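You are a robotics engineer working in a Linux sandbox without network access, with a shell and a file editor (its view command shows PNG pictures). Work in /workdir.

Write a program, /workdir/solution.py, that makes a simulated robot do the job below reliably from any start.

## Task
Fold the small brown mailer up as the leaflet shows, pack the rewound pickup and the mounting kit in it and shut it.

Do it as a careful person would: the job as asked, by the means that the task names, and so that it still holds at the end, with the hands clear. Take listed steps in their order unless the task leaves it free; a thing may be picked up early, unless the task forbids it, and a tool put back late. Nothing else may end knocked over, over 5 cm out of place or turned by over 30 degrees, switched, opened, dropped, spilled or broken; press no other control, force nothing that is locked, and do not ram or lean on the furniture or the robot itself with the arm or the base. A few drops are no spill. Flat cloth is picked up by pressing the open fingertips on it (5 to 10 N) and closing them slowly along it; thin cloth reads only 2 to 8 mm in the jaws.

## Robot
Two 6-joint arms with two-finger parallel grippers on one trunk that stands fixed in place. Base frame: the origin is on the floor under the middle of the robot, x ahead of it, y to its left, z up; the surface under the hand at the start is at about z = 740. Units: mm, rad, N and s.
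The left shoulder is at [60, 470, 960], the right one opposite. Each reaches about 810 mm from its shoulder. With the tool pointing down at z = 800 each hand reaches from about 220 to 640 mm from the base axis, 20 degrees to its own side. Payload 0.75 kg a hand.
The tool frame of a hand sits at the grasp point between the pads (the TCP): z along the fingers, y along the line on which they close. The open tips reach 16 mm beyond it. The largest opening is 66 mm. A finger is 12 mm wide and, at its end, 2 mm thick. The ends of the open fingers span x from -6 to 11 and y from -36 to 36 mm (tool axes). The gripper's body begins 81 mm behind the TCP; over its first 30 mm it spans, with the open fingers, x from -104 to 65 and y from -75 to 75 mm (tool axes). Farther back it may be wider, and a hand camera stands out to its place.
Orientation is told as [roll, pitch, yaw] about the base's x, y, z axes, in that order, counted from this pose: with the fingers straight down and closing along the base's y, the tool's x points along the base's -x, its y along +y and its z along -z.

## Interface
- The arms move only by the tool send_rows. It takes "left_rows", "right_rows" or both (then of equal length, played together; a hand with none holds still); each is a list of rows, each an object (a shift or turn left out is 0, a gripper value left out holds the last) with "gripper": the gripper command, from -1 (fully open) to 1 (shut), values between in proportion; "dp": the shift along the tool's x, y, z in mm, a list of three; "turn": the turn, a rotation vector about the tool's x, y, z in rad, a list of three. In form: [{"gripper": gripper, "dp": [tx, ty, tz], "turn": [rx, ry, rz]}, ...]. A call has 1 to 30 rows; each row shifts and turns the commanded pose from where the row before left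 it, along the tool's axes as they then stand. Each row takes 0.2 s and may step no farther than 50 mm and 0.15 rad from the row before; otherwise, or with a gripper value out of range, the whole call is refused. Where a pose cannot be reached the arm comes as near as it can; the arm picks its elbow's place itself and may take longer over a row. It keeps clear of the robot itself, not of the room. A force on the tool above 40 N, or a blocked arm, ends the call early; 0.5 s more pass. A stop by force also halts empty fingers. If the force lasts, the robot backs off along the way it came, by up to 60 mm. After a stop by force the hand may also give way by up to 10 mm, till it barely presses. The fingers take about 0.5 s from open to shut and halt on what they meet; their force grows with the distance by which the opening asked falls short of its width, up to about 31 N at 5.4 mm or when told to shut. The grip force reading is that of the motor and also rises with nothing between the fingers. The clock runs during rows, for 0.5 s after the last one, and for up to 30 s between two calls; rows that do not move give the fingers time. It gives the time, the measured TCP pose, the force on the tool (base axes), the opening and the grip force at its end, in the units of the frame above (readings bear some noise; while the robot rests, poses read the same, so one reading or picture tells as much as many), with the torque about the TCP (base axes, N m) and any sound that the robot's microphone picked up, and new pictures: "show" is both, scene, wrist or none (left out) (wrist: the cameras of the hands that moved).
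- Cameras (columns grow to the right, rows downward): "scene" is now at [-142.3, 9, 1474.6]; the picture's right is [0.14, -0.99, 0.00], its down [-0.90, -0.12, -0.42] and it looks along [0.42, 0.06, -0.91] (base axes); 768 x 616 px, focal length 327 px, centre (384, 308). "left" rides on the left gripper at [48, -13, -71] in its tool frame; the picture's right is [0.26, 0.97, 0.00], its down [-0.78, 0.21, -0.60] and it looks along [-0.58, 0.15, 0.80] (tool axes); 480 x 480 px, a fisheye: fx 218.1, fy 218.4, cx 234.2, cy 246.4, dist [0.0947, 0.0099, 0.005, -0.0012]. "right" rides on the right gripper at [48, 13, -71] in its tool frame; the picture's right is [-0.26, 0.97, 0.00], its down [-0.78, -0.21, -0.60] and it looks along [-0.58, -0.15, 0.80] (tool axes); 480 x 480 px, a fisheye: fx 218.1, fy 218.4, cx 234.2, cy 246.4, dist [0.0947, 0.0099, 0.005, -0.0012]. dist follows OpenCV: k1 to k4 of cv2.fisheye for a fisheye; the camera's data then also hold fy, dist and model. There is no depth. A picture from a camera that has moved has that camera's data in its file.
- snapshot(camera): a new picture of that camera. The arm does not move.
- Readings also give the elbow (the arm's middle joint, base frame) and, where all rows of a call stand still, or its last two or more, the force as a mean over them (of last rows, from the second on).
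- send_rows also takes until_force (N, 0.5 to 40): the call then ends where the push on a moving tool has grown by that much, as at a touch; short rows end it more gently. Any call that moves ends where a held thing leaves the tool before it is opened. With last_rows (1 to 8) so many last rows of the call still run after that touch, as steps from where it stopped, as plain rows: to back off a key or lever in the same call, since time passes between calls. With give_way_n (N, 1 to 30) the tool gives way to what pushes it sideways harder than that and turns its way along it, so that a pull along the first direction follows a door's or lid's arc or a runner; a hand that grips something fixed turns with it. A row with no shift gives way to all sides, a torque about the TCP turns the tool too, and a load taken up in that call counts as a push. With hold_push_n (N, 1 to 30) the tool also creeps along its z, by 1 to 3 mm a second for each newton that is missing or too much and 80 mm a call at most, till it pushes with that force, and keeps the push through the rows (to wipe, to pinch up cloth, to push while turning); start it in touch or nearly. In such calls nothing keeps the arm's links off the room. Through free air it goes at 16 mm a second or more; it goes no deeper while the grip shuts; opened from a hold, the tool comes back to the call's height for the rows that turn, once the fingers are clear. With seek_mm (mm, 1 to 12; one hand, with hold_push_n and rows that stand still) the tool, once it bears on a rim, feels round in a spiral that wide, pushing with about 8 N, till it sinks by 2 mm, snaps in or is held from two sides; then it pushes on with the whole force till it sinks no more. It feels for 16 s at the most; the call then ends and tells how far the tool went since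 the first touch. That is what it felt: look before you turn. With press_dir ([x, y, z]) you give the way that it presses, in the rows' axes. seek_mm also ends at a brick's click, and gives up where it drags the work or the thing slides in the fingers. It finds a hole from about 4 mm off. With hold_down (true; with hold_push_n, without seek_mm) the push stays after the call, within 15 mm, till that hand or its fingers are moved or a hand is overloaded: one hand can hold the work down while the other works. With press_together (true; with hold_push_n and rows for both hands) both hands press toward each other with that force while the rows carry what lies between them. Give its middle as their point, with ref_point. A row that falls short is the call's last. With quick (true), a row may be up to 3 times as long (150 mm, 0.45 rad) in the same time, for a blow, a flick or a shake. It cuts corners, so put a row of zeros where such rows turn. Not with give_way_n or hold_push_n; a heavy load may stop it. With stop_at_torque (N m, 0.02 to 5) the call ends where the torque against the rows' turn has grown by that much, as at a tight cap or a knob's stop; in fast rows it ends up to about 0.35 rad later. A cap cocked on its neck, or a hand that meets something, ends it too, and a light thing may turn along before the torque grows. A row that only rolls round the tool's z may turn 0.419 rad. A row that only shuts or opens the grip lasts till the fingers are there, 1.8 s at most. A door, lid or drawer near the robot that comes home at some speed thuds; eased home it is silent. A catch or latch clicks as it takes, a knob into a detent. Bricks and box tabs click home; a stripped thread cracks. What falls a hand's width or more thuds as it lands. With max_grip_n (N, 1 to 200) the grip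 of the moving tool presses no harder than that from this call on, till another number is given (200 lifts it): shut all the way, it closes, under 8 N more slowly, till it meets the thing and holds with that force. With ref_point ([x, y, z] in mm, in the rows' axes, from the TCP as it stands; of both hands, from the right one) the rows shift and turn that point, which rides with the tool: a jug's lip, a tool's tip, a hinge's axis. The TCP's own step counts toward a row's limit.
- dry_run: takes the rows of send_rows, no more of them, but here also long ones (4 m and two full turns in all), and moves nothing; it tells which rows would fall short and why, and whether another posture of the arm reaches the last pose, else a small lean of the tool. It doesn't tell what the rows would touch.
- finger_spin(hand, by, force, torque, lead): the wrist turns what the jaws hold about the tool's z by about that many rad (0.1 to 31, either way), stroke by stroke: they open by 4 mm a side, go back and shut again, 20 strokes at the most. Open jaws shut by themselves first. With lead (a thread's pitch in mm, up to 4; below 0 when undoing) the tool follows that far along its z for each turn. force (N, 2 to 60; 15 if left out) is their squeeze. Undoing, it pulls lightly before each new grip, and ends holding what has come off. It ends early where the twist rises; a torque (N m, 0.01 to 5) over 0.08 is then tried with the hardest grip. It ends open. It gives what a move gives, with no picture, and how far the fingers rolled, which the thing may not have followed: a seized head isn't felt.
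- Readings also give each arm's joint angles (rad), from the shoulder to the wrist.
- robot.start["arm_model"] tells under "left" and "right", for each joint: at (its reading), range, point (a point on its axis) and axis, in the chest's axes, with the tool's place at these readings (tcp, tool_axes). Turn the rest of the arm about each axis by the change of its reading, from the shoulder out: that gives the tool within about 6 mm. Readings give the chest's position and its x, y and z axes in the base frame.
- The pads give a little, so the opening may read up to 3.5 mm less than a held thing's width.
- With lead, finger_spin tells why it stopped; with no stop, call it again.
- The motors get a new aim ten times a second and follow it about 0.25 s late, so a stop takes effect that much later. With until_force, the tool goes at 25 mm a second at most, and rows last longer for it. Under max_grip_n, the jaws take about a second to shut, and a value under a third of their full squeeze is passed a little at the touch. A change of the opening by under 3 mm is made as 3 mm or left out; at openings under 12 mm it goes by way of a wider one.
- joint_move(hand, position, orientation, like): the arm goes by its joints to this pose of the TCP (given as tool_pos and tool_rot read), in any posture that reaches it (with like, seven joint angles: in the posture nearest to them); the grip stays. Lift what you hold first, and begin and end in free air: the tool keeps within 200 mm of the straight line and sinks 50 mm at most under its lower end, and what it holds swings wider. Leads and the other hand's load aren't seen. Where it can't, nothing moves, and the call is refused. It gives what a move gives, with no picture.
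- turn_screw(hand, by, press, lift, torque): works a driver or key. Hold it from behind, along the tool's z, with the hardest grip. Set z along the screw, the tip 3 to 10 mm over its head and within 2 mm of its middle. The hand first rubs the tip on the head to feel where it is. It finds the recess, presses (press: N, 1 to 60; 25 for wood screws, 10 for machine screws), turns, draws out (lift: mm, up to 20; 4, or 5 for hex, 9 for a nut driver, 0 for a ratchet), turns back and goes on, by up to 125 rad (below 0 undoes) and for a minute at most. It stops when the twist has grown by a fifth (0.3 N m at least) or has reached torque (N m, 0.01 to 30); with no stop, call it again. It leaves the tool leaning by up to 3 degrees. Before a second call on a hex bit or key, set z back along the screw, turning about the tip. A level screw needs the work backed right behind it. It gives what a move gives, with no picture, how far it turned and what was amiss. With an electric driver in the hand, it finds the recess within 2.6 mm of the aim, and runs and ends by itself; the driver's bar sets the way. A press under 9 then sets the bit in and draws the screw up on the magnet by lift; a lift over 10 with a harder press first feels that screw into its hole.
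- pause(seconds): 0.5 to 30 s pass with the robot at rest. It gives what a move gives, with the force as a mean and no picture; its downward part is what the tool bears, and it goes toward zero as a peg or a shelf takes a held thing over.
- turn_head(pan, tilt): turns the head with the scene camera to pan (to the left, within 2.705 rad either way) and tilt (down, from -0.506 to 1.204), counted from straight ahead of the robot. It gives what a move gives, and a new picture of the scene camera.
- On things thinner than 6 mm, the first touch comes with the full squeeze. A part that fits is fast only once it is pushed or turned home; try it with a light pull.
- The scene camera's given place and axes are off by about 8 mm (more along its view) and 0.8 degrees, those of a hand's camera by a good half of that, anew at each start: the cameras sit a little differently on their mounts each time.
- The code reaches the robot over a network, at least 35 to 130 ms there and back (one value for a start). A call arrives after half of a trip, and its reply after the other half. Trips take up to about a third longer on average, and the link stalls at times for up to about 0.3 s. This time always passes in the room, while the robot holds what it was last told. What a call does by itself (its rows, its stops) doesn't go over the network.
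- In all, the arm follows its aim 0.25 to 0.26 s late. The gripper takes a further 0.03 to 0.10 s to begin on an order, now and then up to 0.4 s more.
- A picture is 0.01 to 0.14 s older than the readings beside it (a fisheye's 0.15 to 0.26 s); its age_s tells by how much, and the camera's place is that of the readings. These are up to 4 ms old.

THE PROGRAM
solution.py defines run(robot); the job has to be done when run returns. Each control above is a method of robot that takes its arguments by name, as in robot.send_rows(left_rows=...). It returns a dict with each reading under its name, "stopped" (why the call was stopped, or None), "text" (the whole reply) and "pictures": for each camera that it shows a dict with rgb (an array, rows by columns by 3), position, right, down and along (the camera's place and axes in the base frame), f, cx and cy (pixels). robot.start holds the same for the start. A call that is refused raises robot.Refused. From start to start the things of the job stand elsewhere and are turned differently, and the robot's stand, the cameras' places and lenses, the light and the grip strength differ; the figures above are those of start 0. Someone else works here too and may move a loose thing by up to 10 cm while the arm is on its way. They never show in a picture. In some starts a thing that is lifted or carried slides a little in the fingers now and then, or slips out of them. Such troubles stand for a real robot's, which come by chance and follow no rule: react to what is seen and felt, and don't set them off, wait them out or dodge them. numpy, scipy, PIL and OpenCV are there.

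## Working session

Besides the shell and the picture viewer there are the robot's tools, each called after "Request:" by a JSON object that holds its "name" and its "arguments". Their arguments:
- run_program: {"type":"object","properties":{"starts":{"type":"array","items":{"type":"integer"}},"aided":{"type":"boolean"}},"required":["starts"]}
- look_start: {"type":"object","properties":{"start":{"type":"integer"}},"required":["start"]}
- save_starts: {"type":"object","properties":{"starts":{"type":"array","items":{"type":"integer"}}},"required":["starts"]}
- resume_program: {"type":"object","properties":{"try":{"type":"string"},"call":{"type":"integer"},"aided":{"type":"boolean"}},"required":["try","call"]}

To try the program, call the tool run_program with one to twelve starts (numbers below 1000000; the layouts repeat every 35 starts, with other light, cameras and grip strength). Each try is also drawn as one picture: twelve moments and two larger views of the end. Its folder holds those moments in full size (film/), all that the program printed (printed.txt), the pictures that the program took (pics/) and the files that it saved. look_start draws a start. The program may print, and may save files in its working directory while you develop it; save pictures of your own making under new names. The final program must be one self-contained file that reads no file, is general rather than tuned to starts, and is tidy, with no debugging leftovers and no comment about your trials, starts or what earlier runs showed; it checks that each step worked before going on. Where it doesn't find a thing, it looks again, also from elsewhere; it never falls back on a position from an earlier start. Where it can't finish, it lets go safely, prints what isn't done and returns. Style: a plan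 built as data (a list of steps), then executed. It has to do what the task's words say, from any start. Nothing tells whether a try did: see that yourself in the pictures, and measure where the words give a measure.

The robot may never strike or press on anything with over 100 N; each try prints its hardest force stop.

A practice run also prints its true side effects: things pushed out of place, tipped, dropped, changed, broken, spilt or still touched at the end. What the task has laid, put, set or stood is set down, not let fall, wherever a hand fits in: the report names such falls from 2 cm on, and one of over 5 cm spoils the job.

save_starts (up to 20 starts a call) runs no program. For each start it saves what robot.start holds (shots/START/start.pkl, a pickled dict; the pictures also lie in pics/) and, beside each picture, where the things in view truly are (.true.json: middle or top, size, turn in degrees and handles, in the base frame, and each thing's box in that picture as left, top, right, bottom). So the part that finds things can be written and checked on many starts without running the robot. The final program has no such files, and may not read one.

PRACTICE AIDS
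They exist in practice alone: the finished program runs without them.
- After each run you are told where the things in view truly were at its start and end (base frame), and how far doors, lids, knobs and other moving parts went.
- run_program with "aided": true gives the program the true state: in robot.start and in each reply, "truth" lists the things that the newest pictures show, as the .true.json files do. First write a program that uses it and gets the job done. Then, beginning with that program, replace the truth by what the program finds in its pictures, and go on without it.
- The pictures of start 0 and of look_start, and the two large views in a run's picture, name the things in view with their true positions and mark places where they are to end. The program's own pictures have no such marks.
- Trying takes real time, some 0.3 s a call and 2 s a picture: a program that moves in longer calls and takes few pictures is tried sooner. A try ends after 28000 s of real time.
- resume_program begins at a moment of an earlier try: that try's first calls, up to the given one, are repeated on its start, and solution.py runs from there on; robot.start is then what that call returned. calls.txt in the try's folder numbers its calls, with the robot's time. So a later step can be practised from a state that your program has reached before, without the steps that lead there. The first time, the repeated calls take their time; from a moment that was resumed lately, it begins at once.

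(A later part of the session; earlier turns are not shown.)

Request:
{"name": "run_program", "arguments": {"starts": [111,112,113,114,115,116,117,118,119,120,121,122]}}

```text
start 111: the program ran to its end; ended at 1227 s after 700 calls; force stops 0; side effects: none; picture: runs/079_start111/film.png
truly, at the start (base frame, mm): small brown mailer middle [340.0, 142.0, 741.0], turned -65.0 degrees; rewound pickup middle [318.0, -162.0, 756.0], turned -139.0 degrees; small brown mailer inside top [344.0, 144.0, 743.0], turned -65.0 degrees; mounting kit middle [372.0, -225.0, 756.0], turned -139.0 degrees; order board middle [347.0, -196.0, 744.0], turned -139.0 degrees; small brown mailer right inner wall middle [414.0, -19.0, 741.0], turned to -0.0 degrees (shut 90.0, open 0.0); small brown mailer right wall top middle [401.0, 10.0, 741.0], turned to -0.0 degrees (shut 90.0, open 0.0); small brown mailer right front ear middle [311.0, 16.0, 741.0], turned to -0.0 degrees (shut 90.0, open 0.0); small brown mailer right outer wall middle [387.0, 39.0, 741.0], turned to -0.0 degrees (shut 90.0, open 0.0); small brown mailer front wall middle [267.0, 108.0, 741.0], turned to 0.0 degrees (shut 90.0, open 0.0); small brown mailer right back ear middle [455.0, 82.0, 741.0], turned to 0.0 degrees (shut 90.0, open 0.0); small brown mailer back wall middle [414.0, 176.0, 741.0], turned to -0.0 degrees (shut 90.0, open 0.0); small brown mailer left outer wall middle [293.0, 245.0, 741.0], turned to -0.0 degrees (shut 90.0, open 0.0); small brown mailer left front ear middle [225.0, 202.0, 741.0], turned to -0.0 degrees (shut 90.0, open 0.0); small brown mailer left back ear middle [369.0, 268.0, 741.0], turned to 0.0 degrees (shut 90.0, open 0.0); small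 brown mailer left wall top middle [279.0, 275.0, 741.0], turned to -0.0 degrees (shut 90.0, open 0.0)
truly, at the end (base frame, mm): red band t-shirt middle [627.0, -423.0, 777.0], its own corners (two of the hem, then the upper outer ends) [[686.0, -397.0, 741.0], [636.0, -444.0, 741.0], [522.0, -411.0, 745.0], [601.0, -382.0, 741.0]], the middle of its top edge [615.0, -409.0, 816.0], 16% lying open; order board middle [351.0, -198.0, 744.0], turned -138.0 degrees; small brown mailer left wall top middle [363.0, 102.0, 801.0], turned to 84.3 degrees (shut 90.0, open 0.0); small brown mailer left outer wall middle [363.0, 105.0, 771.0], turned to 89.6 degrees (shut 90.0, open 0.0); small brown mailer left inner wall middle [363.0, 98.0, 773.0], turned to 95.0 degrees (shut 90.0, open 0.0); blue shorts middle [664.0, 697.0, 771.0], its own corners (two of the hem, then the upper outer ends) [[631.0, 644.0, 741.0], [731.0, 605.0, 741.0], [733.0, 781.0, 741.0], [602.0, 724.0, 742.0]], the middle of its top edge [579.0, 782.0, 741.0], 20% lying open; small brown mailer right wall top middle [361.0, -58.0, 801.0], turned to 81.7 degrees (shut 90.0, open 0.0)
truly, parts that move: small brown mailer right inner wall turns from 90 (shut) to 0 (open) degrees: -0 at the start, -0 to 101.8 on the way, 97.6 at the end; small brown mailer right wall top turns from 90 (shut) to 0 (open) degrees: -0 at the start, -0.1 to 98.6 on the way, 81.7 at the end; small brown mailer right front ear turns from 90 (shut) to 0 (open) degrees: -0 at the start, -29.8 to 140.1 on the way, 89.4 at the end; small brown mailer right outer wall turns from 90 (shut) to 0 (open) degrees: -0 at the start, -6.1 to 90.5 on the way, 89.6 at the end; small brown mailer front wall turns from 90 (shut) to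 0 (open) degrees: 0 at the start, 0 to 146.9 on the way, 89.3 at the end; small brown mailer right back ear turns from 90 (shut) to 0 (open) degrees: 0 at the start, -27.1 to 145.5 on the way, 89.5 at the end; small brown mailer back wall turns from 90 (shut) to 0 (open) degrees: -0 at the start, -0 to 146.2 on the way, 91.2 at the end; small brown mailer left outer wall turns from 90 (shut) to 0 (open) degrees: -0 at the start, -0.1 to 91 on the way, 89.6 at the end
The mailer is folded, packed and shut.

start 112: the program ran to its end; ended at 1169 s after 656 calls; force stops 0; side effects: none; picture: runs/079_start112/film.png
truly, at the start (base frame, mm): small brown mailer middle [302.0, 68.0, 741.0], turned -88.0 degrees; rewound pickup middle [410.0, -174.0, 756.0], turned 130.0 degrees; small brown mailer inside top [306.0, 68.0, 743.0], turned -88.0 degrees; mounting kit middle [347.0, -226.0, 756.0], turned 130.0 degrees; small brown mailer back wall middle [383.0, 71.0, 741.0], turned to -0.0 degrees (shut 90.0, open 0.0); small brown mailer left outer wall middle [298.0, 181.0, 741.0], turned to -0.0 degrees (shut 90.0, open 0.0); small brown mailer left back ear middle [378.0, 173.0, 741.0], turned to 0.0 degrees (shut 90.0, open 0.0); order board middle [376.0, -202.0, 744.0], turned 130.0 degrees; small brown mailer left wall top middle [297.0, 214.0, 741.0], turned to -0.0 degrees (shut 90.0, open 0.0); small brown mailer front wall middle [222.0, 65.0, 741.0], turned to 0.0 degrees (shut 90.0, open 0.0); small brown mailer left front ear middle [219.0, 168.0, 741.0], turned to -0.0 degrees (shut 90.0, open 0.0); small brown mailer left inner wall middle [296.0, 246.0, 741.0], turned to -0.0 degrees (shut 90.0, open 0.0); small brown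 mailer lid middle [463.0, 74.0, 741.0], turned to -0.0 degrees (shut 90.0, open 0.0); small brown mailer left lid wing middle [459.0, 167.0, 741.0], turned to 0.0 degrees (shut 90.0, open 0.0); small brown mailer right inner wall middle [309.0, -109.0, 741.0], turned to -0.0 degrees (shut 90.0, open 0.0); small brown mailer right back ear middle [385.0, -31.0, 741.0], turned to 0.0 degrees (shut 90.0, open 0.0)
truly, at the end (base frame, mm): order board middle [377.0, -202.0, 744.0], turned 130.0 degrees; red band t-shirt middle [627.0, -423.0, 777.0], its own corners (two of the hem, then the upper outer ends) [[686.0, -397.0, 741.0], [636.0, -444.0, 741.0], [522.0, -411.0, 745.0], [601.0, -382.0, 741.0]], the middle of its top edge [615.0, -409.0, 816.0], 16% lying open; small brown mailer left wall top middle [362.0, 92.0, 801.0], turned to 87.0 degrees (shut 90.0, open 0.0); small brown mailer left outer wall middle [363.0, 96.0, 771.0], turned to 89.5 degrees (shut 90.0, open 0.0); small brown mailer left inner wall middle [362.0, 88.0, 772.0], turned to 92.3 degrees (shut 90.0, open 0.0); small brown mailer left lid wing middle [363.0, 84.0, 777.0], turned to 90.1 degrees (shut 90.0, open 0.0); blue shorts middle [664.0, 697.0, 771.0], its own corners (two of the hem, then the upper outer ends) [[631.0, 644.0, 741.0], [731.0, 605.0, 741.0], [733.0, 781.0, 741.0], [602.0, 724.0, 742.0]], the middle of its top edge [579.0, 782.0, 741.0], 20% lying open; small brown mailer right wall top middle [356.0, -68.0, 801.0], turned to 80.5 degrees (shut 90.0, open 0.0)
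truly, parts that move: small brown mailer back wall turns from 90 (shut) to 0 (open) degrees: -0 at the start, -0 to 145.9 on the way, 91.2 at the end; small brown mailer left outer wall turns from 90 (shut) to 0 (open) degrees: -0 at the start, -0 to 91.5 on the way, 89.5 at the end; small brown mailer left back ear turns from 90 (shut) to 0 (open) degrees: 0 at the start, -37.5 to 149.1 on the way, 89.5 at the end; small brown mailer left wall top turns from 90 (shut) to 0 (open) degrees: -0 at the start, -0 to 97.2 on the way, 87 at the end; small brown mailer front wall turns from 90 (shut) to 0 (open) degrees: 0 at the start, 0 to 146.3 on the way, 89.3 at the end; small brown mailer left front ear turns from 90 (shut) to 0 (open) degrees: -0 at the start, -38.9 to 141.3 on the way, 89.4 at the end; small brown mailer left inner wall turns from 90 (shut) to 0 (open) degrees: -0 at the start, -0 to 110 on the way, 92.3 at the end; small brown mailer lid turns from 90 (shut) to 0 (open) degrees: -0 at the start, -3.4 to 91.5 on the way, 91.5 at the end
The mailer is folded, packed and shut.

start 113: the program ran to its end; ended at 1266 s after 689 calls; force stops 1, the hardest at 40 N; side effects: none; picture: runs/079_start113/film.png
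truly, at the start (base frame, mm): small brown mailer middle [281.0, 155.0, 741.0], turned -93.0 degrees; rewound pickup middle [384.0, -156.0, 756.0], turned 121.0 degrees; small brown mailer inside top [285.0, 155.0, 743.0], turned -93.0 degrees; mounting kit middle [313.0, -198.0, 756.0], turned 121.0 degrees; small brown mailer back wall middle [362.0, 151.0, 741.0], turned to -0.0 degrees (shut 90.0, open 0.0); small brown mailer left back ear middle [366.0, 253.0, 741.0], turned to 0.0 degrees (shut 90.0, open 0.0); small brown mailer left lid wing middle [446.0, 240.0, 741.0], turned to 0.0 degrees (shut 90.0, open 0.0); small brown mailer lid middle [441.0, 147.0, 741.0], turned to -0.0 degrees (shut 90.0, open 0.0); small brown mailer left outer wall middle [287.0, 268.0, 741.0], turned to -0.0 degrees (shut 90.0, open 0.0); small brown mailer left wall top middle [288.0, 301.0, 741.0], turned to -0.0 degrees (shut 90.0, open 0.0); small brown mailer left inner wall middle [290.0, 332.0, 741.0], turned to -0.0 degrees (shut 90.0, open 0.0); small brown mailer right back ear middle [355.0, 49.0, 741.0], turned to 0.0 degrees (shut 90.0, open 0.0); small brown mailer tuck flap middle [517.0, 143.0, 741.0], turned to -0.0 degrees (shut 90.0, open 0.0); small brown mailer right lid wing middle [437.0, 53.0, 741.0], turned to 0.0 degrees (shut 90.0, open 0.0); small brown mailer left front ear middle [207.0, 261.0, 741.0], turned to -0.0 degrees (shut 90.0, open 0.0); small brown mailer front wall middle [200.0, 159.0, 741.0], turned to 0.0 degrees (shut 90.0, open 0.0)
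truly, at the end (base frame, mm): red band t-shirt middle [627.0, -373.0, 777.0], its own corners (two of the hem, then the upper outer ends) [[686.0, -347.0, 741.0], [636.0, -394.0, 741.0], [522.0, -361.0, 745.0], [601.0, -332.0, 741.0]], the middle of its top edge [615.0, -359.0, 816.0], 16% lying open; order board middle [344.0, -179.0, 744.0], turned 122.0 degrees; small brown mailer left wall top middle [363.0, 117.0, 801.0], turned to 83.8 degrees (shut 90.0, open 0.0); small brown mailer left outer wall middle [363.0, 120.0, 771.0], turned to 89.6 degrees (shut 90.0, open 0.0); small brown mailer left inner wall middle [363.0, 113.0, 773.0], turned to 95.5 degrees (shut 90.0, open 0.0)
truly, parts that move: small brown mailer back wall turns from 90 (shut) to 0 (open) degrees: -0 at the start, -0 to 146 on the way, 91.1 at the end; small brown mailer left back ear turns from 90 (shut) to 0 (open) degrees: 0 at the start, -37 to 144.4 on the way, 89.5 at the end; small brown mailer left lid wing turns from 90 (shut) to 0 (open) degrees: 0 at the start, 0 to 153.3 on the way, 91.1 at the end; small brown mailer lid turns from 90 (shut) to 0 (open) degrees: -0 at the start, -3.5 to 91.5 on the way, 91.5 at the end; small brown mailer left outer wall turns from 90 (shut) to 0 (open) degrees: -0 at the start, -0 to 90.7 on the way, 89.6 at the end; small brown mailer left wall top turns from 90 (shut) to 0 (open) degrees: -0 at the start, -0.1 to 93.7 on the way, 83.8 at the end; small brown mailer left inner wall turns from 90 (shut) to 0 (open) degrees: -0 at the start, -0 to 107.6 on the way, 95.5 at the end; small brown mailer right back ear turns from 90 (shut) to 0 (open) degrees: 0 at the start, -26.2 to 147.6 on the way, 89.5 at the end
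The mailer is folded, packed and shut.

start 114: the program ran to its end; ended at 1137 s after 641 calls; force stops 0; side effects: none; picture: runs/079_start114/film.png
truly, at the start (base frame, mm): small brown mailer middle [360.0, 234.0, 741.0], turned -62.0 degrees; rewound pickup middle [323.0, -141.0, 756.0], turned -108.0 degrees; small brown mailer inside top [364.0, 236.0, 743.0], turned -62.0 degrees; mounting kit middle [401.0, -167.0, 756.0], turned -108.0 degrees; small brown mailer left back ear middle [383.0, 362.0, 741.0], turned to 0.0 degrees (shut 90.0, open 0.0); small brown mailer left outer wall middle [308.0, 334.0, 741.0], turned to -0.0 degrees (shut 90.0, open 0.0); small brown mailer back wall middle [432.0, 272.0, 741.0], turned to -0.0 degrees (shut 90.0, open 0.0); small brown mailer left wall top middle [292.0, 363.0, 741.0], turned to -0.0 degrees (shut 90.0, open 0.0); small brown mailer left lid wing middle [459.0, 392.0, 741.0], turned to 0.0 degrees (shut 90.0, open 0.0); small brown mailer left inner wall middle [277.0, 392.0, 741.0], turned to -0.0 degrees (shut 90.0, open 0.0); small brown mailer lid middle [502.0, 309.0, 741.0], turned to -0.0 degrees (shut 90.0, open 0.0); small brown mailer left front ear middle [242.0, 288.0, 741.0], turned to -0.0 degrees (shut 90.0, open 0.0); small brown mailer front wall middle [289.0, 197.0, 741.0], turned to 0.0 degrees (shut 90.0, open 0.0); order board middle [365.0, -155.0, 744.0], turned -108.0 degrees; small brown mailer right back ear middle [478.0, 181.0, 741.0], turned to 0.0 degrees (shut 90.0, open 0.0); small brown mailer right outer wall middle [413.0, 134.0, 741.0], turned to -0.0 degrees (shut 90.0, open 0.0)
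truly, at the end (base frame, mm): small brown mailer left wall top middle [354.0, 145.0, 801.0], turned to 84.4 degrees (shut 90.0, open 0.0); small brown mailer left outer wall middle [355.0, 149.0, 771.0], turned to 89.5 degrees (shut 90.0, open 0.0); order board middle [366.0, -154.0, 744.0], turned -108.0 degrees; small brown mailer left inner wall middle [354.0, 142.0, 772.0], turned to 94.9 degrees (shut 90.0, open 0.0); red band t-shirt middle [677.0, -323.0, 777.0], its own corners (two of the hem, then the upper outer ends) [[736.0, -297.0, 741.0], [686.0, -344.0, 741.0], [572.0, -311.0, 745.0], [651.0, -282.0, 741.0]], the middle of its top edge [665.0, -309.0, 816.0], 16% lying open; small brown mailer lid middle [354.0, 65.0, 798.0], turned to 91.5 degrees (shut 90.0, open 0.0)
truly, parts that move: small brown mailer left back ear turns from 90 (shut) to 0 (open) degrees: 0 at the start, -37.2 to 145.9 on the way, 89.5 at the end; small brown mailer left outer wall turns from 90 (shut) to 0 (open) degrees: -0 at the start, -0.1 to 91 on the way, 89.5 at the end; small brown mailer back wall turns from 90 (shut) to 0 (open) degrees: -0 at the start, -0 to 145.9 on the way, 91.1 at the end; small brown mailer left wall top turns from 90 (shut) to 0 (open) degrees: -0 at the start, -0.1 to 96.9 on the way, 84.4 at the end; small brown mailer left lid wing turns from 90 (shut) to 0 (open) degrees: 0 at the start, 0 to 155.5 on the way, 92.3 at the end; small brown mailer left inner wall turns from 90 (shut) to 0 (open) degrees: -0 at the start, -0 to 103.7 on the way, 94.9 at the end; small brown mailer lid turns from 90 (shut) to 0 (open) degrees: -0 at the start, -3.3 to 91.5 on the way, 91.5 at the end; small brown mailer left front ear turns from 90 (shut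) to 0 (open) degrees: -0 at the start, -39.4 to 141.2 on the way, 89.4 at the end
The mailer is folded, packed and shut.

start 115: the program ran to its end; ended at 1243 s after 690 calls; force stops 1, the hardest at 41 N; side effects: none; picture: runs/079_start115/film.png
truly, at the start (base frame, mm): small brown mailer middle [280.0, 57.0, 741.0], turned -51.0 degrees; rewound pickup middle [325.0, -245.0, 756.0], turned -127.0 degrees; small brown mailer inside top [283.0, 59.0, 743.0], turned -51.0 degrees; mounting kit middle [390.0, -295.0, 756.0], turned -127.0 degrees; small brown mailer right back ear middle [406.0, 26.0, 741.0], turned to 0.0 degrees (shut 90.0, open 0.0); small brown mailer right outer wall middle [350.0, -32.0, 741.0], turned to -0.0 degrees (shut 90.0, open 0.0); small brown mailer back wall middle [343.0, 107.0, 741.0], turned to -0.0 degrees (shut 90.0, open 0.0); small brown mailer right wall top middle [371.0, -57.0, 741.0], turned to -0.0 degrees (shut 90.0, open 0.0); small brown mailer right inner wall middle [390.0, -82.0, 741.0], turned to -0.0 degrees (shut 90.0, open 0.0); small brown mailer right front ear middle [281.0, -73.0, 741.0], turned to -0.0 degrees (shut 90.0, open 0.0); small brown mailer right lid wing middle [464.0, 84.0, 741.0], turned to 0.0 degrees (shut 90.0, open 0.0); small brown mailer front wall middle [217.0, 6.0, 741.0], turned to 0.0 degrees (shut 90.0, open 0.0); small brown mailer lid middle [405.0, 157.0, 741.0], turned to -0.0 degrees (shut 90.0, open 0.0); small brown mailer left back ear middle [278.0, 186.0, 741.0], turned to 0.0 degrees (shut 90.0, open 0.0); order board middle [360.0, -272.0, 744.0], turned -127.0 degrees; small brown mailer left outer wall middle [209.0, 145.0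, 741.0], turned to -0.0 degrees (shut 90.0, open 0.0)
truly, at the end (base frame, mm): order board middle [364.0, -275.0, 744.0], turned -128.0 degrees; red band t-shirt middle [627.0, -473.0, 777.0], its own corners (two of the hem, then the upper outer ends) [[686.0, -447.0, 741.0], [636.0, -494.0, 741.0], [522.0, -461.0, 745.0], [601.0, -432.0, 741.0]], the middle of its top edge [615.0, -459.0, 816.0], 16% lying open; small brown mailer left wall top middle [366.0, 98.0, 801.0], turned to 84.7 degrees (shut 90.0, open 0.0); blue shorts middle [664.0, 647.0, 771.0], its own corners (two of the hem, then the upper outer ends) [[631.0, 594.0, 741.0], [731.0, 555.0, 741.0], [733.0, 731.0, 741.0], [602.0, 674.0, 742.0]], the middle of its top edge [579.0, 732.0, 741.0], 20% lying open; small brown mailer left outer wall middle [366.0, 101.0, 771.0], turned to 89.5 degrees (shut 90.0, open 0.0); small brown mailer left inner wall middle [365.0, 94.0, 772.0], turned to 94.6 degrees (shut 90.0, open 0.0); small brown mailer right wall top middle [360.0, -62.0, 801.0], turned to 83.4 degrees (shut 90.0, open 0.0)
truly, parts that move: small brown mailer right back ear turns from 90 (shut) to 0 (open) degrees: 0 at the start, -27.7 to 146.9 on the way, 89.5 at the end; small brown mailer right outer wall turns from 90 (shut) to 0 (open) degrees: -0 at the start, -6.9 to 90.5 on the way, 89.6 at the end; small brown mailer back wall turns from 90 (shut) to 0 (open) degrees: -0 at the start, -0 to 146.3 on the way, 91.2 at the end; small brown mailer right wall top turns from 90 (shut) to 0 (open) degrees: -0 at the start, -0.8 to 98.4 on the way, 83.4 at the end; small brown mailer right inner wall turns from 90 (shut) to 0 (open) degrees: -0 at the start, -0 to 104.5 on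 the way, 95.8 at the end; small brown mailer right front ear turns from 90 (shut) to 0 (open) degrees: -0 at the start, -28.5 to 139.9 on the way, 89.4 at the end; small brown mailer right lid wing turns from 90 (shut) to 0 (open) degrees: 0 at the start, 0 to 153.4 on the way, 91.2 at the end; small brown mailer front wall turns from 90 (shut) to 0 (open) degrees: 0 at the start, 0 to 146.5 on the way, 89.3 at the end
The mailer is folded, packed and shut.

start 116: the program ran to its end; ended at 1288 s after 705 calls; force stops 0; side effects: none; picture: runs/079_start116/film.png
truly, at the start (base frame, mm): small brown mailer middle [327.0, 196.0, 741.0], turned -122.0 degrees; rewound pickup middle [330.0, -51.0, 756.0], turned 160.0 degrees; small brown mailer inside top [331.0, 193.0, 743.0], turned -122.0 degrees; mounting kit middle [302.0, -128.0, 756.0], turned 160.0 degrees; small brown mailer left outer wall middle [388.0, 291.0, 741.0], turned to -0.0 degrees (shut 90.0, open 0.0); small brown mailer left front ear middle [315.0, 325.0, 741.0], turned to -0.0 degrees (shut 90.0, open 0.0); small brown mailer left wall top middle [405.0, 319.0, 741.0], turned to -0.0 degrees (shut 90.0, open 0.0); small brown mailer front wall middle [259.0, 239.0, 741.0], turned to 0.0 degrees (shut 90.0, open 0.0); small brown mailer left inner wall middle [422.0, 346.0, 741.0], turned to -0.0 degrees (shut 90.0, open 0.0); small brown mailer left back ear middle [449.0, 240.0, 741.0], turned to 0.0 degrees (shut 90.0, open 0.0); order board middle [315.0, -92.0, 744.0], turned 160.0 degrees; small brown mailer right inner wall middle [232.0, 45.0, 741.0], turned to -0.0 degrees (shut 90.0, open 0.0); small brown mailer back wall middle [396.0, 152.0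, 741.0], turned to -0.0 degrees (shut 90.0, open 0.0); small brown mailer right wall top middle [249.0, 72.0, 741.0], turned to -0.0 degrees (shut 90.0, open 0.0); small brown mailer right back ear middle [340.0, 66.0, 741.0], turned to 0.0 degrees (shut 90.0, open 0.0); small brown mailer right outer wall middle [267.0, 100.0, 741.0], turned to -0.0 degrees (shut 90.0, open 0.0)
truly, at the end (base frame, mm): small brown mailer inside top [361.0, 122.0, 743.0], turned -91.0 degrees; small brown mailer left wall top middle [360.0, 203.0, 801.0], turned to 82.4 degrees (shut 90.0, open 0.0); small brown mailer left outer wall middle [360.0, 206.0, 771.0], turned to 89.6 degrees (shut 90.0, open 0.0); small brown mailer left inner wall middle [359.0, 199.0, 773.0], turned to 96.8 degrees (shut 90.0, open 0.0); small brown mailer lid middle [358.0, 122.0, 798.0], turned to 91.5 degrees (shut 90.0, open 0.0); small brown mailer front wall middle [306.0, 124.0, 771.0], turned to 89.3 degrees (shut 90.0, open 0.0); small brown mailer back wall middle [408.0, 121.0, 771.0], turned to 91.1 degrees (shut 90.0, open 0.0); red band t-shirt middle [677.0, -323.0, 777.0], its own corners (two of the hem, then the upper outer ends) [[736.0, -297.0, 741.0], [686.0, -344.0, 741.0], [572.0, -311.0, 745.0], [651.0, -282.0, 741.0]], the middle of its top edge [665.0, -309.0, 816.0], 16% lying open; order board middle [313.0, -92.0, 744.0], turned 158.0 degrees
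truly, parts that move: small brown mailer left outer wall turns from 90 (shut) to 0 (open) degrees: -0 at the start, -0 to 91.1 on the way, 89.6 at the end; small brown mailer left front ear turns from 90 (shut) to 0 (open) degrees: -0 at the start, -39.3 to 145.5 on the way, 89.4 at the end; small brown mailer left wall top turns from 90 (shut) to 0 (open) degrees: -0 at the start, -0 to 97.6 on the way, 82.4 at the end; small brown mailer front wall turns from 90 (shut) to 0 (open) degrees: 0 at the start, 0 to 146.4 on the way, 89.3 at the end; small brown mailer left inner wall turns from 90 (shut) to 0 (open) degrees: -0 at the start, -0 to 109.9 on the way, 96.8 at the end; small brown mailer left back ear turns from 90 (shut) to 0 (open) degrees: 0 at the start, -38.6 to 146.9 on the way, 89.5 at the end; small brown mailer right inner wall turns from 90 (shut) to 0 (open) degrees: -0 at the start, -0 to 105.8 on the way, 95.7 at the end; small brown mailer back wall turns from 90 (shut) to 0 (open) degrees: -0 at the start, -0 to 146.2 on the way, 91.1 at the end
The mailer is folded, packed and shut.

start 117: the program ran to its end; ended at 1704 s after 954 calls; force stops 0; side effects: none; picture: runs/079_start117/film.png
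truly, at the start (base frame, mm): small brown mailer middle [280.0, 304.0, 741.0], turned -90.0 degrees; rewound pickup middle [360.0, 23.0, 756.0], turned -174.0 degrees; small brown mailer inside top [284.0, 304.0, 743.0], turned -90.0 degrees; mounting kit middle [369.0, -58.0, 756.0], turned -174.0 degrees; small brown mailer left back ear middle [360.0, 406.0, 741.0], turned to 0.0 degrees (shut 90.0, open 0.0); order board middle [365.0, -20.0, 744.0], turned -174.0 degrees; small brown mailer left lid wing middle [442.0, 397.0, 741.0], turned to 0.0 degrees (shut 90.0, open 0.0); small brown mailer left wall top middle [281.0, 450.0, 741.0], turned to -0.0 degrees (shut 90.0, open 0.0); small brown mailer left outer wall middle [281.0, 417.0, 741.0], turned to -0.0 degrees (shut 90.0, open 0.0); small brown mailer left inner wall middle [281.0, 482.0, 741.0], turned to -0.0 degrees (shut 90.0, open 0.0); small brown mailer right inner wall middle [280.0, 127.0, 741.0], turned to -0.0 degrees (shut 90.0, open 0.0); small brown mailer back wall middle [362.0, 304.0, 741.0], turned to -0.0 degrees (shut 90.0, open 0.0); small brown mailer right wall top middle [280.0, 159.0, 741.0], turned to -0.0 degrees (shut 90.0, open 0.0); small brown mailer lid middle [441.0, 304.0, 741.0], turned to -0.0 degrees (shut 90.0, open 0.0); small brown mailer left front ear middle [201.0, 407.0, 741.0], turned to -0.0 degrees (shut 90.0, open 0.0); small brown mailer right outer wall middle [280.0, 191.0, 741.0], turned to -0.0 degrees (shut 90.0, open 0.0)
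truly, at the end (base frame, mm): small brown mailer inside top [372.0, 200.0, 743.0], turned -92.0 degrees; order board middle [367.0, -12.0, 744.0], turned 168.0 degrees; small brown mailer right wall top middle [365.0, 120.0, 801.0], turned to 83.1 degrees (shut 90.0, open 0.0); small brown mailer right outer wall middle [365.0, 117.0, 771.0], turned to 89.6 degrees (shut 90.0, open 0.0); small brown mailer right inner wall middle [365.0, 124.0, 773.0], turned to 96.1 degrees (shut 90.0, open 0.0); small brown mailer right lid wing middle [367.0, 129.0, 777.0], turned to 90.2 degrees (shut 90.0, open 0.0); small brown mailer left wall top middle [371.0, 281.0, 801.0], turned to 84.2 degrees (shut 90.0, open 0.0); small brown mailer lid middle [368.0, 201.0, 798.0], turned to 91.5 degrees (shut 90.0, open 0.0); small brown mailer left outer wall middle [371.0, 284.0, 771.0], turned to 89.6 degrees (shut 90.0, open 0.0); small brown mailer left inner wall middle [371.0, 277.0, 773.0], turned to 95.1 degrees (shut 90.0, open 0.0); small brown mailer back wall middle [419.0, 199.0, 771.0], turned to 91.1 degrees (shut 90.0, open 0.0); small brown mailer front wall middle [316.0, 202.0, 771.0], turned to 89.3 degrees (shut 90.0, open 0.0); red band t-shirt middle [627.0, -273.0, 777.0], its own corners (two of the hem, then the upper outer ends) [[686.0, -247.0, 741.0], [636.0, -294.0, 741.0], [522.0, -261.0, 745.0], [601.0, -232.0, 741.0]], the middle of its top edge [615.0, -259.0, 816.0], 16% lying open; mailer leaflet middle [709.0, 215.0, 873.0], turned -100.0 degrees
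truly, parts that move: small brown mailer left back ear turns from 90 (shut) to 0 (open) degrees: 0 at the start, -37.9 to 144.8 on the way, 89.5 at the end; small brown mailer left lid wing turns from 90 (shut) to 0 (open) degrees: 0 at the start, 0 to 154.7 on the way, 92.1 at the end; small brown mailer left wall top turns from 90 (shut) to 0 (open) degrees: -0 at the start, -0.6 to 97.5 on the way, 84.2 at the end; small brown mailer left outer wall turns from 90 (shut) to 0 (open) degrees: -0 at the start, -0 to 91.5 on the way, 89.6 at the end; small brown mailer left inner wall turns from 90 (shut) to 0 (open) degrees: -0 at the start, -1.6 to 103.2 on the way, 95.1 at the end; small brown mailer right inner wall turns from 90 (shut) to 0 (open) degrees: -0 at the start, -0 to 108.8 on the way, 96.1 at the end; small brown mailer back wall turns from 90 (shut) to 0 (open) degrees: -0 at the start, -0 to 146.4 on the way, 91.1 at the end; small brown mailer right wall top turns from 90 (shut) to 0 (open) degrees: -0 at the start, -0.6 to 98.8 on the way, 83.1 at the end
Gave up: the board didn't go where it should. Not done: slide the board back; take the hands away.

start 118: the program ran to its end; ended at 1179 s after 659 calls; force stops 0; side effects: none; picture: runs/079_start118/film.png
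truly, at the start (base frame, mm): small brown mailer middle [371.0, 176.0, 741.0], turned -57.0 degrees; rewound pickup middle [391.0, -192.0, 756.0], turned 10.0 degrees; small brown mailer inside top [374.0, 179.0, 743.0], turned -57.0 degrees; mounting kit middle [377.0, -111.0, 756.0], turned 10.0 degrees; order board middle [383.0, -149.0, 744.0], turned 10.0 degrees; small brown mailer left outer wall middle [309.0, 271.0, 741.0], turned to -0.0 degrees (shut 90.0, open 0.0); small brown mailer back wall middle [439.0, 221.0, 741.0], turned to -0.0 degrees (shut 90.0, open 0.0); small brown mailer left back ear middle [381.0, 306.0, 741.0], turned to 0.0 degrees (shut 90.0, open 0.0); small brown mailer front wall middle [303.0, 132.0, 741.0], turned to 0.0 degrees (shut 90.0, open 0.0); small brown mailer left wall top middle [291.0, 298.0, 741.0], turned to -0.0 degrees (shut 90.0, open 0.0); small brown mailer left front ear middle [248.0, 218.0, 741.0], turned to -0.0 degrees (shut 90.0, open 0.0); small brown mailer left inner wall middle [273.0, 325.0, 741.0], turned to -0.0 degrees (shut 90.0, open 0.0); small brown mailer right front ear middle [361.0, 47.0, 741.0], turned to -0.0 degrees (shut 90.0, open 0.0); small brown mailer right outer wall middle [433.0, 82.0, 741.0], turned to -0.0 degrees (shut 90.0, open 0.0); small brown mailer lid middle [505.0, 265.0, 741.0], turned to -0.0 degrees (shut 90.0, open 0.0); small brown mailer right back ear middle [494.0, 135.0, 741.0], turned to 0.0 degrees (shut 90.0, open 0.0)
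truly, at the end (base frame, mm): small brown mailer inside top [374.0, 68.0, 743.0], turned -91.0 degrees; small brown mailer left wall top middle [371.0, 149.0, 801.0], turned to 84.3 degrees (shut 90.0, open 0.0); small brown mailer left outer wall middle [371.0, 152.0, 771.0], turned to 89.5 degrees (shut 90.0, open 0.0); small brown mailer left inner wall middle [371.0, 145.0, 773.0], turned to 94.9 degrees (shut 90.0, open 0.0); order board middle [392.0, -147.0, 744.0], turned 8.0 degrees; small brown mailer lid middle [370.0, 69.0, 798.0], turned to 91.5 degrees (shut 90.0, open 0.0); small brown mailer front wall middle [318.0, 70.0, 771.0], turned to 89.3 degrees (shut 90.0, open 0.0)
truly, parts that move: small brown mailer left outer wall turns from 90 (shut) to 0 (open) degrees: -0 at the start, -0.1 to 92.1 on the way, 89.5 at the end; small brown mailer back wall turns from 90 (shut) to 0 (open) degrees: -0 at the start, -0 to 146.3 on the way, 91.1 at the end; small brown mailer left back ear turns from 90 (shut) to 0 (open) degrees: 0 at the start, -37.9 to 145.5 on the way, 89.5 at the end; small brown mailer front wall turns from 90 (shut) to 0 (open) degrees: 0 at the start, 0 to 146.9 on the way, 89.3 at the end; small brown mailer left wall top turns from 90 (shut) to 0 (open) degrees: -0 at the start, -0.1 to 97.1 on the way, 84.3 at the end; small brown mailer left front ear turns from 90 (shut) to 0 (open) degrees: -0 at the start, -38.9 to 142.6 on the way, 89.4 at the end; small brown mailer left inner wall turns from 90 (shut) to 0 (open) degrees: -0 at the start, -0 to 110 on the way, 94.9 at the end; small brown mailer right front ear turns from 90 (shut) to 0 (open) degrees: -0 at the start, -30 to 140.4 on the way, 89.4 at the end
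The mailer is folded, packed and shut.

start 119: the program ran to its end; ended at 1165 s after 641 calls; force stops 0; side effects: none; picture: runs/079_start119/film.png
truly, at the start (base frame, mm): small brown mailer middle [342.0, 125.0, 741.0], turned -77.0 degrees; rewound pickup middle [375.0, -221.0, 756.0], turned 44.0 degrees; small brown mailer inside top [346.0, 126.0, 743.0], turned -77.0 degrees; mounting kit middle [318.0, -162.0, 756.0], turned 44.0 degrees; order board middle [345.0, -189.0, 744.0], turned 44.0 degrees; small brown mailer front wall middle [263.0, 107.0, 741.0], turned to 0.0 degrees (shut 90.0, open 0.0); small brown mailer back wall middle [421.0, 144.0, 741.0], turned to -0.0 degrees (shut 90.0, open 0.0); small brown mailer right outer wall middle [368.0, 15.0, 741.0], turned to -0.0 degrees (shut 90.0, open 0.0); small brown mailer left outer wall middle [316.0, 235.0, 741.0], turned to -0.0 degrees (shut 90.0, open 0.0); small brown mailer right front ear middle [288.0, 7.0, 741.0], turned to -0.0 degrees (shut 90.0, open 0.0); small brown mailer right back ear middle [443.0, 44.0, 741.0], turned to 0.0 degrees (shut 90.0, open 0.0); small brown mailer left front ear middle [241.0, 207.0, 741.0], turned to -0.0 degrees (shut 90.0, open 0.0); small brown mailer left back ear middle [396.0, 243.0, 741.0], turned to 0.0 degrees (shut 90.0, open 0.0); small brown mailer right wall top middle [375.0, -17.0, 741.0], turned to -0.0 degrees (shut 90.0, open 0.0); small brown mailer right inner wall middle [382.0, -48.0, 741.0], turned to -0.0 degrees (shut 90.0, open 0.0); small brown mailer left wall top middle [309.0, 267.0, 741.0], turned to -0.0 degrees (shut 90.0, open 0.0)
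truly, at the end (base frame, mm): order board middle [348.0, -188.0, 744.0], turned 44.0 degrees; red band t-shirt middle [627.0, -373.0, 777.0], its own corners (two of the hem, then the upper outer ends) [[686.0, -347.0, 741.0], [636.0, -394.0, 741.0], [522.0, -361.0, 745.0], [601.0, -332.0, 741.0]], the middle of its top edge [615.0, -359.0, 816.0], 16% lying open; small brown mailer left wall top middle [363.0, 93.0, 801.0], turned to 83.5 degrees (shut 90.0, open 0.0); small brown mailer left outer wall middle [363.0, 96.0, 771.0], turned to 89.6 degrees (shut 90.0, open 0.0); small brown mailer left inner wall middle [363.0, 89.0, 773.0], turned to 95.8 degrees (shut 90.0, open 0.0); small brown mailer right wall top middle [358.0, -67.0, 801.0], turned to 82.5 degrees (shut 90.0, open 0.0)
truly, parts that move: small brown mailer front wall turns from 90 (shut) to 0 (open) degrees: 0 at the start, 0 to 147.2 on the way, 89.3 at the end; small brown mailer back wall turns from 90 (shut) to 0 (open) degrees: -0 at the start, -0 to 146.3 on the way, 91.2 at the end; small brown mailer right outer wall turns from 90 (shut) to 0 (open) degrees: -0 at the start, -6.8 to 90.5 on the way, 89.6 at the end; small brown mailer left outer wall turns from 90 (shut) to 0 (open) degrees: -0 at the start, -0 to 90.6 on the way, 89.6 at the end; small brown mailer right front ear turns from 90 (shut) to 0 (open) degrees: -0 at the start, -30.7 to 140.1 on the way, 89.4 at the end; small brown mailer right back ear turns from 90 (shut) to 0 (open) degrees: 0 at the start, -27.7 to 145.2 on the way, 89.5 at the end; small brown mailer left front ear turns from 90 (shut) to 0 (open) degrees: -0 at the start, -39.1 to 141.7 on the way, 89.4 at the end; small brown mailer left back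 ear turns from 90 (shut) to 0 (open) degrees: 0 at the start, -38.2 to 144.2 on the way, 89.5 at the end
The mailer is folded, packed and shut.

start 120: the program ran to its end; ended at 1168 s after 665 calls; force stops 0; side effects: none; picture: runs/079_start120/film.png
truly, at the start (base frame, mm): small brown mailer middle [327.0, 102.0, 741.0], turned -64.0 degrees; rewound pickup middle [320.0, -186.0, 756.0], turned -148.0 degrees; small brown mailer inside top [331.0, 104.0, 743.0], turned -64.0 degrees; mounting kit middle [363.0, -256.0, 756.0], turned -148.0 degrees; order board middle [343.0, -223.0, 744.0], turned -148.0 degrees; small brown mailer right front ear middle [302.0, -25.0, 741.0], turned to -0.0 degrees (shut 90.0, open 0.0); small brown mailer right inner wall middle [406.0, -57.0, 741.0], turned to -0.0 degrees (shut 90.0, open 0.0); small brown mailer right wall top middle [392.0, -29.0, 741.0], turned to -0.0 degrees (shut 90.0, open 0.0); small brown mailer front wall middle [255.0, 66.0, 741.0], turned to 0.0 degrees (shut 90.0, open 0.0); small brown mailer right outer wall middle [378.0, 1.0, 741.0], turned to -0.0 degrees (shut 90.0, open 0.0); small brown mailer left front ear middle [211.0, 159.0, 741.0], turned to -0.0 degrees (shut 90.0, open 0.0); small brown mailer left outer wall middle [277.0, 203.0, 741.0], turned to -0.0 degrees (shut 90.0, open 0.0); small brown mailer back wall middle [400.0, 138.0, 741.0], turned to -0.0 degrees (shut 90.0, open 0.0); small brown mailer left wall top middle [263.0, 233.0, 741.0], turned to -0.0 degrees (shut 90.0, open 0.0); small brown mailer left back ear middle [353.0, 229.0, 741.0], turned to 0.0 degrees (shut 90.0, open 0.0); small brown mailer right back ear middle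 [444.0, 46.0, 741.0], turned to 0.0 degrees (shut 90.0, open 0.0)
truly, at the end (base frame, mm): order board middle [345.0, -228.0, 744.0], turned -148.0 degrees; red band t-shirt middle [677.0, -423.0, 777.0], its own corners (two of the hem, then the upper outer ends) [[736.0, -397.0, 741.0], [686.0, -444.0, 741.0], [572.0, -411.0, 745.0], [651.0, -382.0, 741.0]], the middle of its top edge [665.0, -409.0, 816.0], 16% lying open; small brown mailer left wall top middle [361.0, 96.0, 801.0], turned to 81.5 degrees (shut 90.0, open 0.0); small brown mailer left outer wall middle [361.0, 99.0, 771.0], turned to 89.6 degrees (shut 90.0, open 0.0); small brown mailer left inner wall middle [361.0, 92.0, 773.0], turned to 97.7 degrees (shut 90.0, open 0.0); small brown mailer right wall top middle [355.0, -64.0, 801.0], turned to 81.9 degrees (shut 90.0, open 0.0)
truly, parts that move: small brown mailer right front ear turns from 90 (shut) to 0 (open) degrees: -0 at the start, -24.7 to 142.3 on the way, 89.4 at the end; small brown mailer right inner wall turns from 90 (shut) to 0 (open) degrees: -0 at the start, -0 to 104 on the way, 97.3 at the end; small brown mailer right wall top turns from 90 (shut) to 0 (open) degrees: -0 at the start, -0.6 to 98.4 on the way, 81.9 at the end; small brown mailer front wall turns from 90 (shut) to 0 (open) degrees: 0 at the start, 0 to 146.3 on the way, 89.3 at the end; small brown mailer right outer wall turns from 90 (shut) to 0 (open) degrees: -0 at the start, -2.3 to 90.5 on the way, 89.6 at the end; small brown mailer left front ear turns from 90 (shut) to 0 (open) degrees: -0 at the start, -39.3 to 139.7 on the way, 89.4 at the end; small brown mailer left outer wall turns from 90 (shut) to 0 (open) degrees: -0 at the start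, -0 to 90.8 on the way, 89.6 at the end; small brown mailer back wall turns from 90 (shut) to 0 (open) degrees: -0 at the start, -0 to 145.8 on the way, 91.2 at the end
The mailer is folded, packed and shut.

start 121: the program ran to its end; ended at 1224 s after 684 calls; force stops 0; side effects: none; picture: runs/079_start121/film.png
truly, at the start (base frame, mm): small brown mailer middle [325.0, 238.0, 741.0], turned -110.0 degrees; rewound pickup middle [313.0, -106.0, 756.0], turned -151.0 degrees; small brown mailer inside top [329.0, 237.0, 743.0], turned -110.0 degrees; mounting kit middle [353.0, -178.0, 756.0], turned -151.0 degrees; small brown mailer right inner wall middle [265.0, 71.0, 741.0], turned to -0.0 degrees (shut 90.0, open 0.0); small brown mailer right wall top middle [275.0, 101.0, 741.0], turned to -0.0 degrees (shut 90.0, open 0.0); order board middle [335.0, -145.0, 744.0], turned -151.0 degrees; small brown mailer back wall middle [401.0, 210.0, 741.0], turned to -0.0 degrees (shut 90.0, open 0.0); small brown mailer right outer wall middle [287.0, 132.0, 741.0], turned to -0.0 degrees (shut 90.0, open 0.0); small brown mailer right back ear middle [365.0, 115.0, 741.0], turned to 0.0 degrees (shut 90.0, open 0.0); small brown mailer front wall middle [249.0, 265.0, 741.0], turned to 0.0 degrees (shut 90.0, open 0.0); small brown mailer left back ear middle [434.0, 307.0, 741.0], turned to 0.0 degrees (shut 90.0, open 0.0); small brown mailer left outer wall middle [363.0, 344.0, 741.0], turned to -0.0 degrees (shut 90.0, open 0.0); small brown mailer lid middle [476.0, 184.0, 741.0], turned to -0.0 degrees (shut 90.0, open 0.0); small brown mailer right lid wing middle [444.0, 96.0, 741.0], turned to 0.0 degrees (shut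 90.0, open 0.0); small brown mailer left wall top middle [374.0, 375.0, 741.0], turned to -0.0 degrees (shut 90.0, open 0.0)
truly, at the end (base frame, mm): small brown mailer inside top [361.0, 69.0, 743.0], turned -92.0 degrees; small brown mailer left wall top middle [360.0, 149.0, 801.0], turned to 83.9 degrees (shut 90.0, open 0.0); small brown mailer left outer wall middle [360.0, 153.0, 771.0], turned to 89.6 degrees (shut 90.0, open 0.0); small brown mailer left inner wall middle [360.0, 146.0, 773.0], turned to 95.3 degrees (shut 90.0, open 0.0); order board middle [336.0, -144.0, 744.0], turned -150.0 degrees; red band t-shirt middle [677.0, -323.0, 777.0], its own corners (two of the hem, then the upper outer ends) [[736.0, -297.0, 741.0], [686.0, -344.0, 741.0], [572.0, -311.0, 745.0], [651.0, -282.0, 741.0]], the middle of its top edge [665.0, -309.0, 816.0], 16% lying open; small brown mailer lid middle [357.0, 69.0, 798.0], turned to 91.5 degrees (shut 90.0, open 0.0)
truly, parts that move: small brown mailer right inner wall turns from 90 (shut) to 0 (open) degrees: -0 at the start, -0 to 102.4 on the way, 97.3 at the end; small brown mailer right wall top turns from 90 (shut) to 0 (open) degrees: -0 at the start, -0.5 to 98.3 on the way, 81.9 at the end; small brown mailer back wall turns from 90 (shut) to 0 (open) degrees: -0 at the start, -0 to 146.1 on the way, 91.1 at the end; small brown mailer right outer wall turns from 90 (shut) to 0 (open) degrees: -0 at the start, -8.4 to 90.5 on the way, 89.6 at the end; small brown mailer right back ear turns from 90 (shut) to 0 (open) degrees: 0 at the start, -26.4 to 142.2 on the way, 89.5 at the end; small brown mailer front wall turns from 90 (shut) to 0 (open) degrees: 0 at the start, 0 to 147 on the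 way, 89.3 at the end; small brown mailer left back ear turns from 90 (shut) to 0 (open) degrees: 0 at the start, -38 to 144.7 on the way, 89.5 at the end; small brown mailer left outer wall turns from 90 (shut) to 0 (open) degrees: -0 at the start, -0.2 to 90.5 on the way, 89.6 at the end
The mailer is folded, packed and shut.

start 122: the program ran to its end; ended at 1176 s after 666 calls; force stops 0; side effects: none; picture: runs/079_start122/film.png
truly, at the start (base frame, mm): small brown mailer middle [395.0, 322.0, 741.0], turned -99.0 degrees; rewound pickup middle [420.0, -123.0, 756.0], turned -11.0 degrees; small brown mailer inside top [399.0, 322.0, 743.0], turned -99.0 degrees; mounting kit middle [436.0, -43.0, 756.0], turned -11.0 degrees; small brown mailer left outer wall middle [412.0, 434.0, 741.0], turned to -0.0 degrees (shut 90.0, open 0.0); order board middle [429.0, -80.0, 744.0], turned -11.0 degrees; small brown mailer left wall top middle [417.0, 466.0, 741.0], turned to -0.0 degrees (shut 90.0, open 0.0); small brown mailer left front ear middle [332.0, 435.0, 741.0], turned to -0.0 degrees (shut 90.0, open 0.0); small brown mailer left back ear middle [489.0, 411.0, 741.0], turned to 0.0 degrees (shut 90.0, open 0.0); small brown mailer right inner wall middle [369.0, 146.0, 741.0], turned to -0.0 degrees (shut 90.0, open 0.0); small brown mailer left inner wall middle [422.0, 498.0, 741.0], turned to -0.0 degrees (shut 90.0, open 0.0); small brown mailer front wall middle [316.0, 334.0, 741.0], turned to 0.0 degrees (shut 90.0, open 0.0); small brown mailer back wall middle [476.0, 310.0, 741.0], turned to -0.0 degrees (shut 90.0, open 0.0); small brown mailer right wall top middle [374.0, 178.0, 741.0], turned to -0.0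 degrees (shut 90.0, open 0.0); small brown mailer left lid wing middle [568.0, 390.0, 741.0], turned to 0.0 degrees (shut 90.0, open 0.0); small brown mailer lid middle [554.0, 298.0, 741.0], turned to -0.0 degrees (shut 90.0, open 0.0)
truly, at the end (base frame, mm): small brown mailer inside top [358.0, 134.0, 743.0], turned -91.0 degrees; small brown mailer left wall top middle [355.0, 215.0, 801.0], turned to 82.6 degrees (shut 90.0, open 0.0); small brown mailer left outer wall middle [355.0, 218.0, 771.0], turned to 89.6 degrees (shut 90.0, open 0.0); small brown mailer left inner wall middle [355.0, 211.0, 773.0], turned to 96.7 degrees (shut 90.0, open 0.0); small brown mailer lid middle [355.0, 135.0, 798.0], turned to 91.5 degrees (shut 90.0, open 0.0); small brown mailer front wall middle [303.0, 135.0, 771.0], turned to 89.3 degrees (shut 90.0, open 0.0); small brown mailer back wall middle [405.0, 134.0, 771.0], turned to 91.1 degrees (shut 90.0, open 0.0)
truly, parts that move: small brown mailer left outer wall turns from 90 (shut) to 0 (open) degrees: -0 at the start, -0 to 90.7 on the way, 89.6 at the end; small brown mailer left wall top turns from 90 (shut) to 0 (open) degrees: -0 at the start, -0 to 97.8 on the way, 82.6 at the end; small brown mailer left front ear turns from 90 (shut) to 0 (open) degrees: -0 at the start, -39.1 to 143.1 on the way, 89.4 at the end; small brown mailer left back ear turns from 90 (shut) to 0 (open) degrees: 0 at the start, -38.4 to 146 on the way, 89.5 at the end; small brown mailer right inner wall turns from 90 (shut) to 0 (open) degrees: -0 at the start, -0 to 104.4 on the way, 98.3 at the end; small brown mailer left inner wall turns from 90 (shut) to 0 (open) degrees: -0 at the start, -0 to 108.5 on the way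, 96.7 at the end; small brown mailer front wall turns from 90 (shut) to 0 (open) degrees: 0 at the start, 0 to 146.8 on the way, 89.3 at the end; small brown mailer back wall turns from 90 (shut) to 0 (open) degrees: -0 at the start, -0 to 146.2 on the way, 91.1 at the end
The mailer is folded, packed and shut.
```

```bash
cd /workdir; ls runs/079_start117 runs/079_start117/film; ls runs/079_start117/pics | wc -l; python3 -c "
import cv2;print(cv2.imread('runs/079_start117/film.png').shape)"; sed -n '1,3p;700,712p' runs/079_start117/calls.txt | cut -c1-200
```

```text
runs/079_start117:
calls.txt
film
film.png
pics
printed.txt
solution.py

runs/079_start117/film:
00_0s.png
01_276s.png
02_692s.png
03_854s.png
04_1029s.png
05_1154s.png
06_1309s.png
07_1440s.png
08_1516s.png
09_1575s.png
10_1652s.png
11_1704s.png
412
(1000, 1280, 3)
1 1.9 s joint_move
2 4.2 s joint_move
3 5.4 s pause
700 1187.0 s send_rows
701 1189.2 s send_rows
702 1191.6 s send_rows
703 1192.9 s pause
704 1193.0 s snapshot
705 1193.1 s snapshot
706 1197.2 s send_rows
707 1198.4 s pause
708 1198.5 s snapshot
709 1207.1 s send_rows
710 1210.5 s send_rows
711 1211.8 s pause
712 1211.9 s snapshot
```

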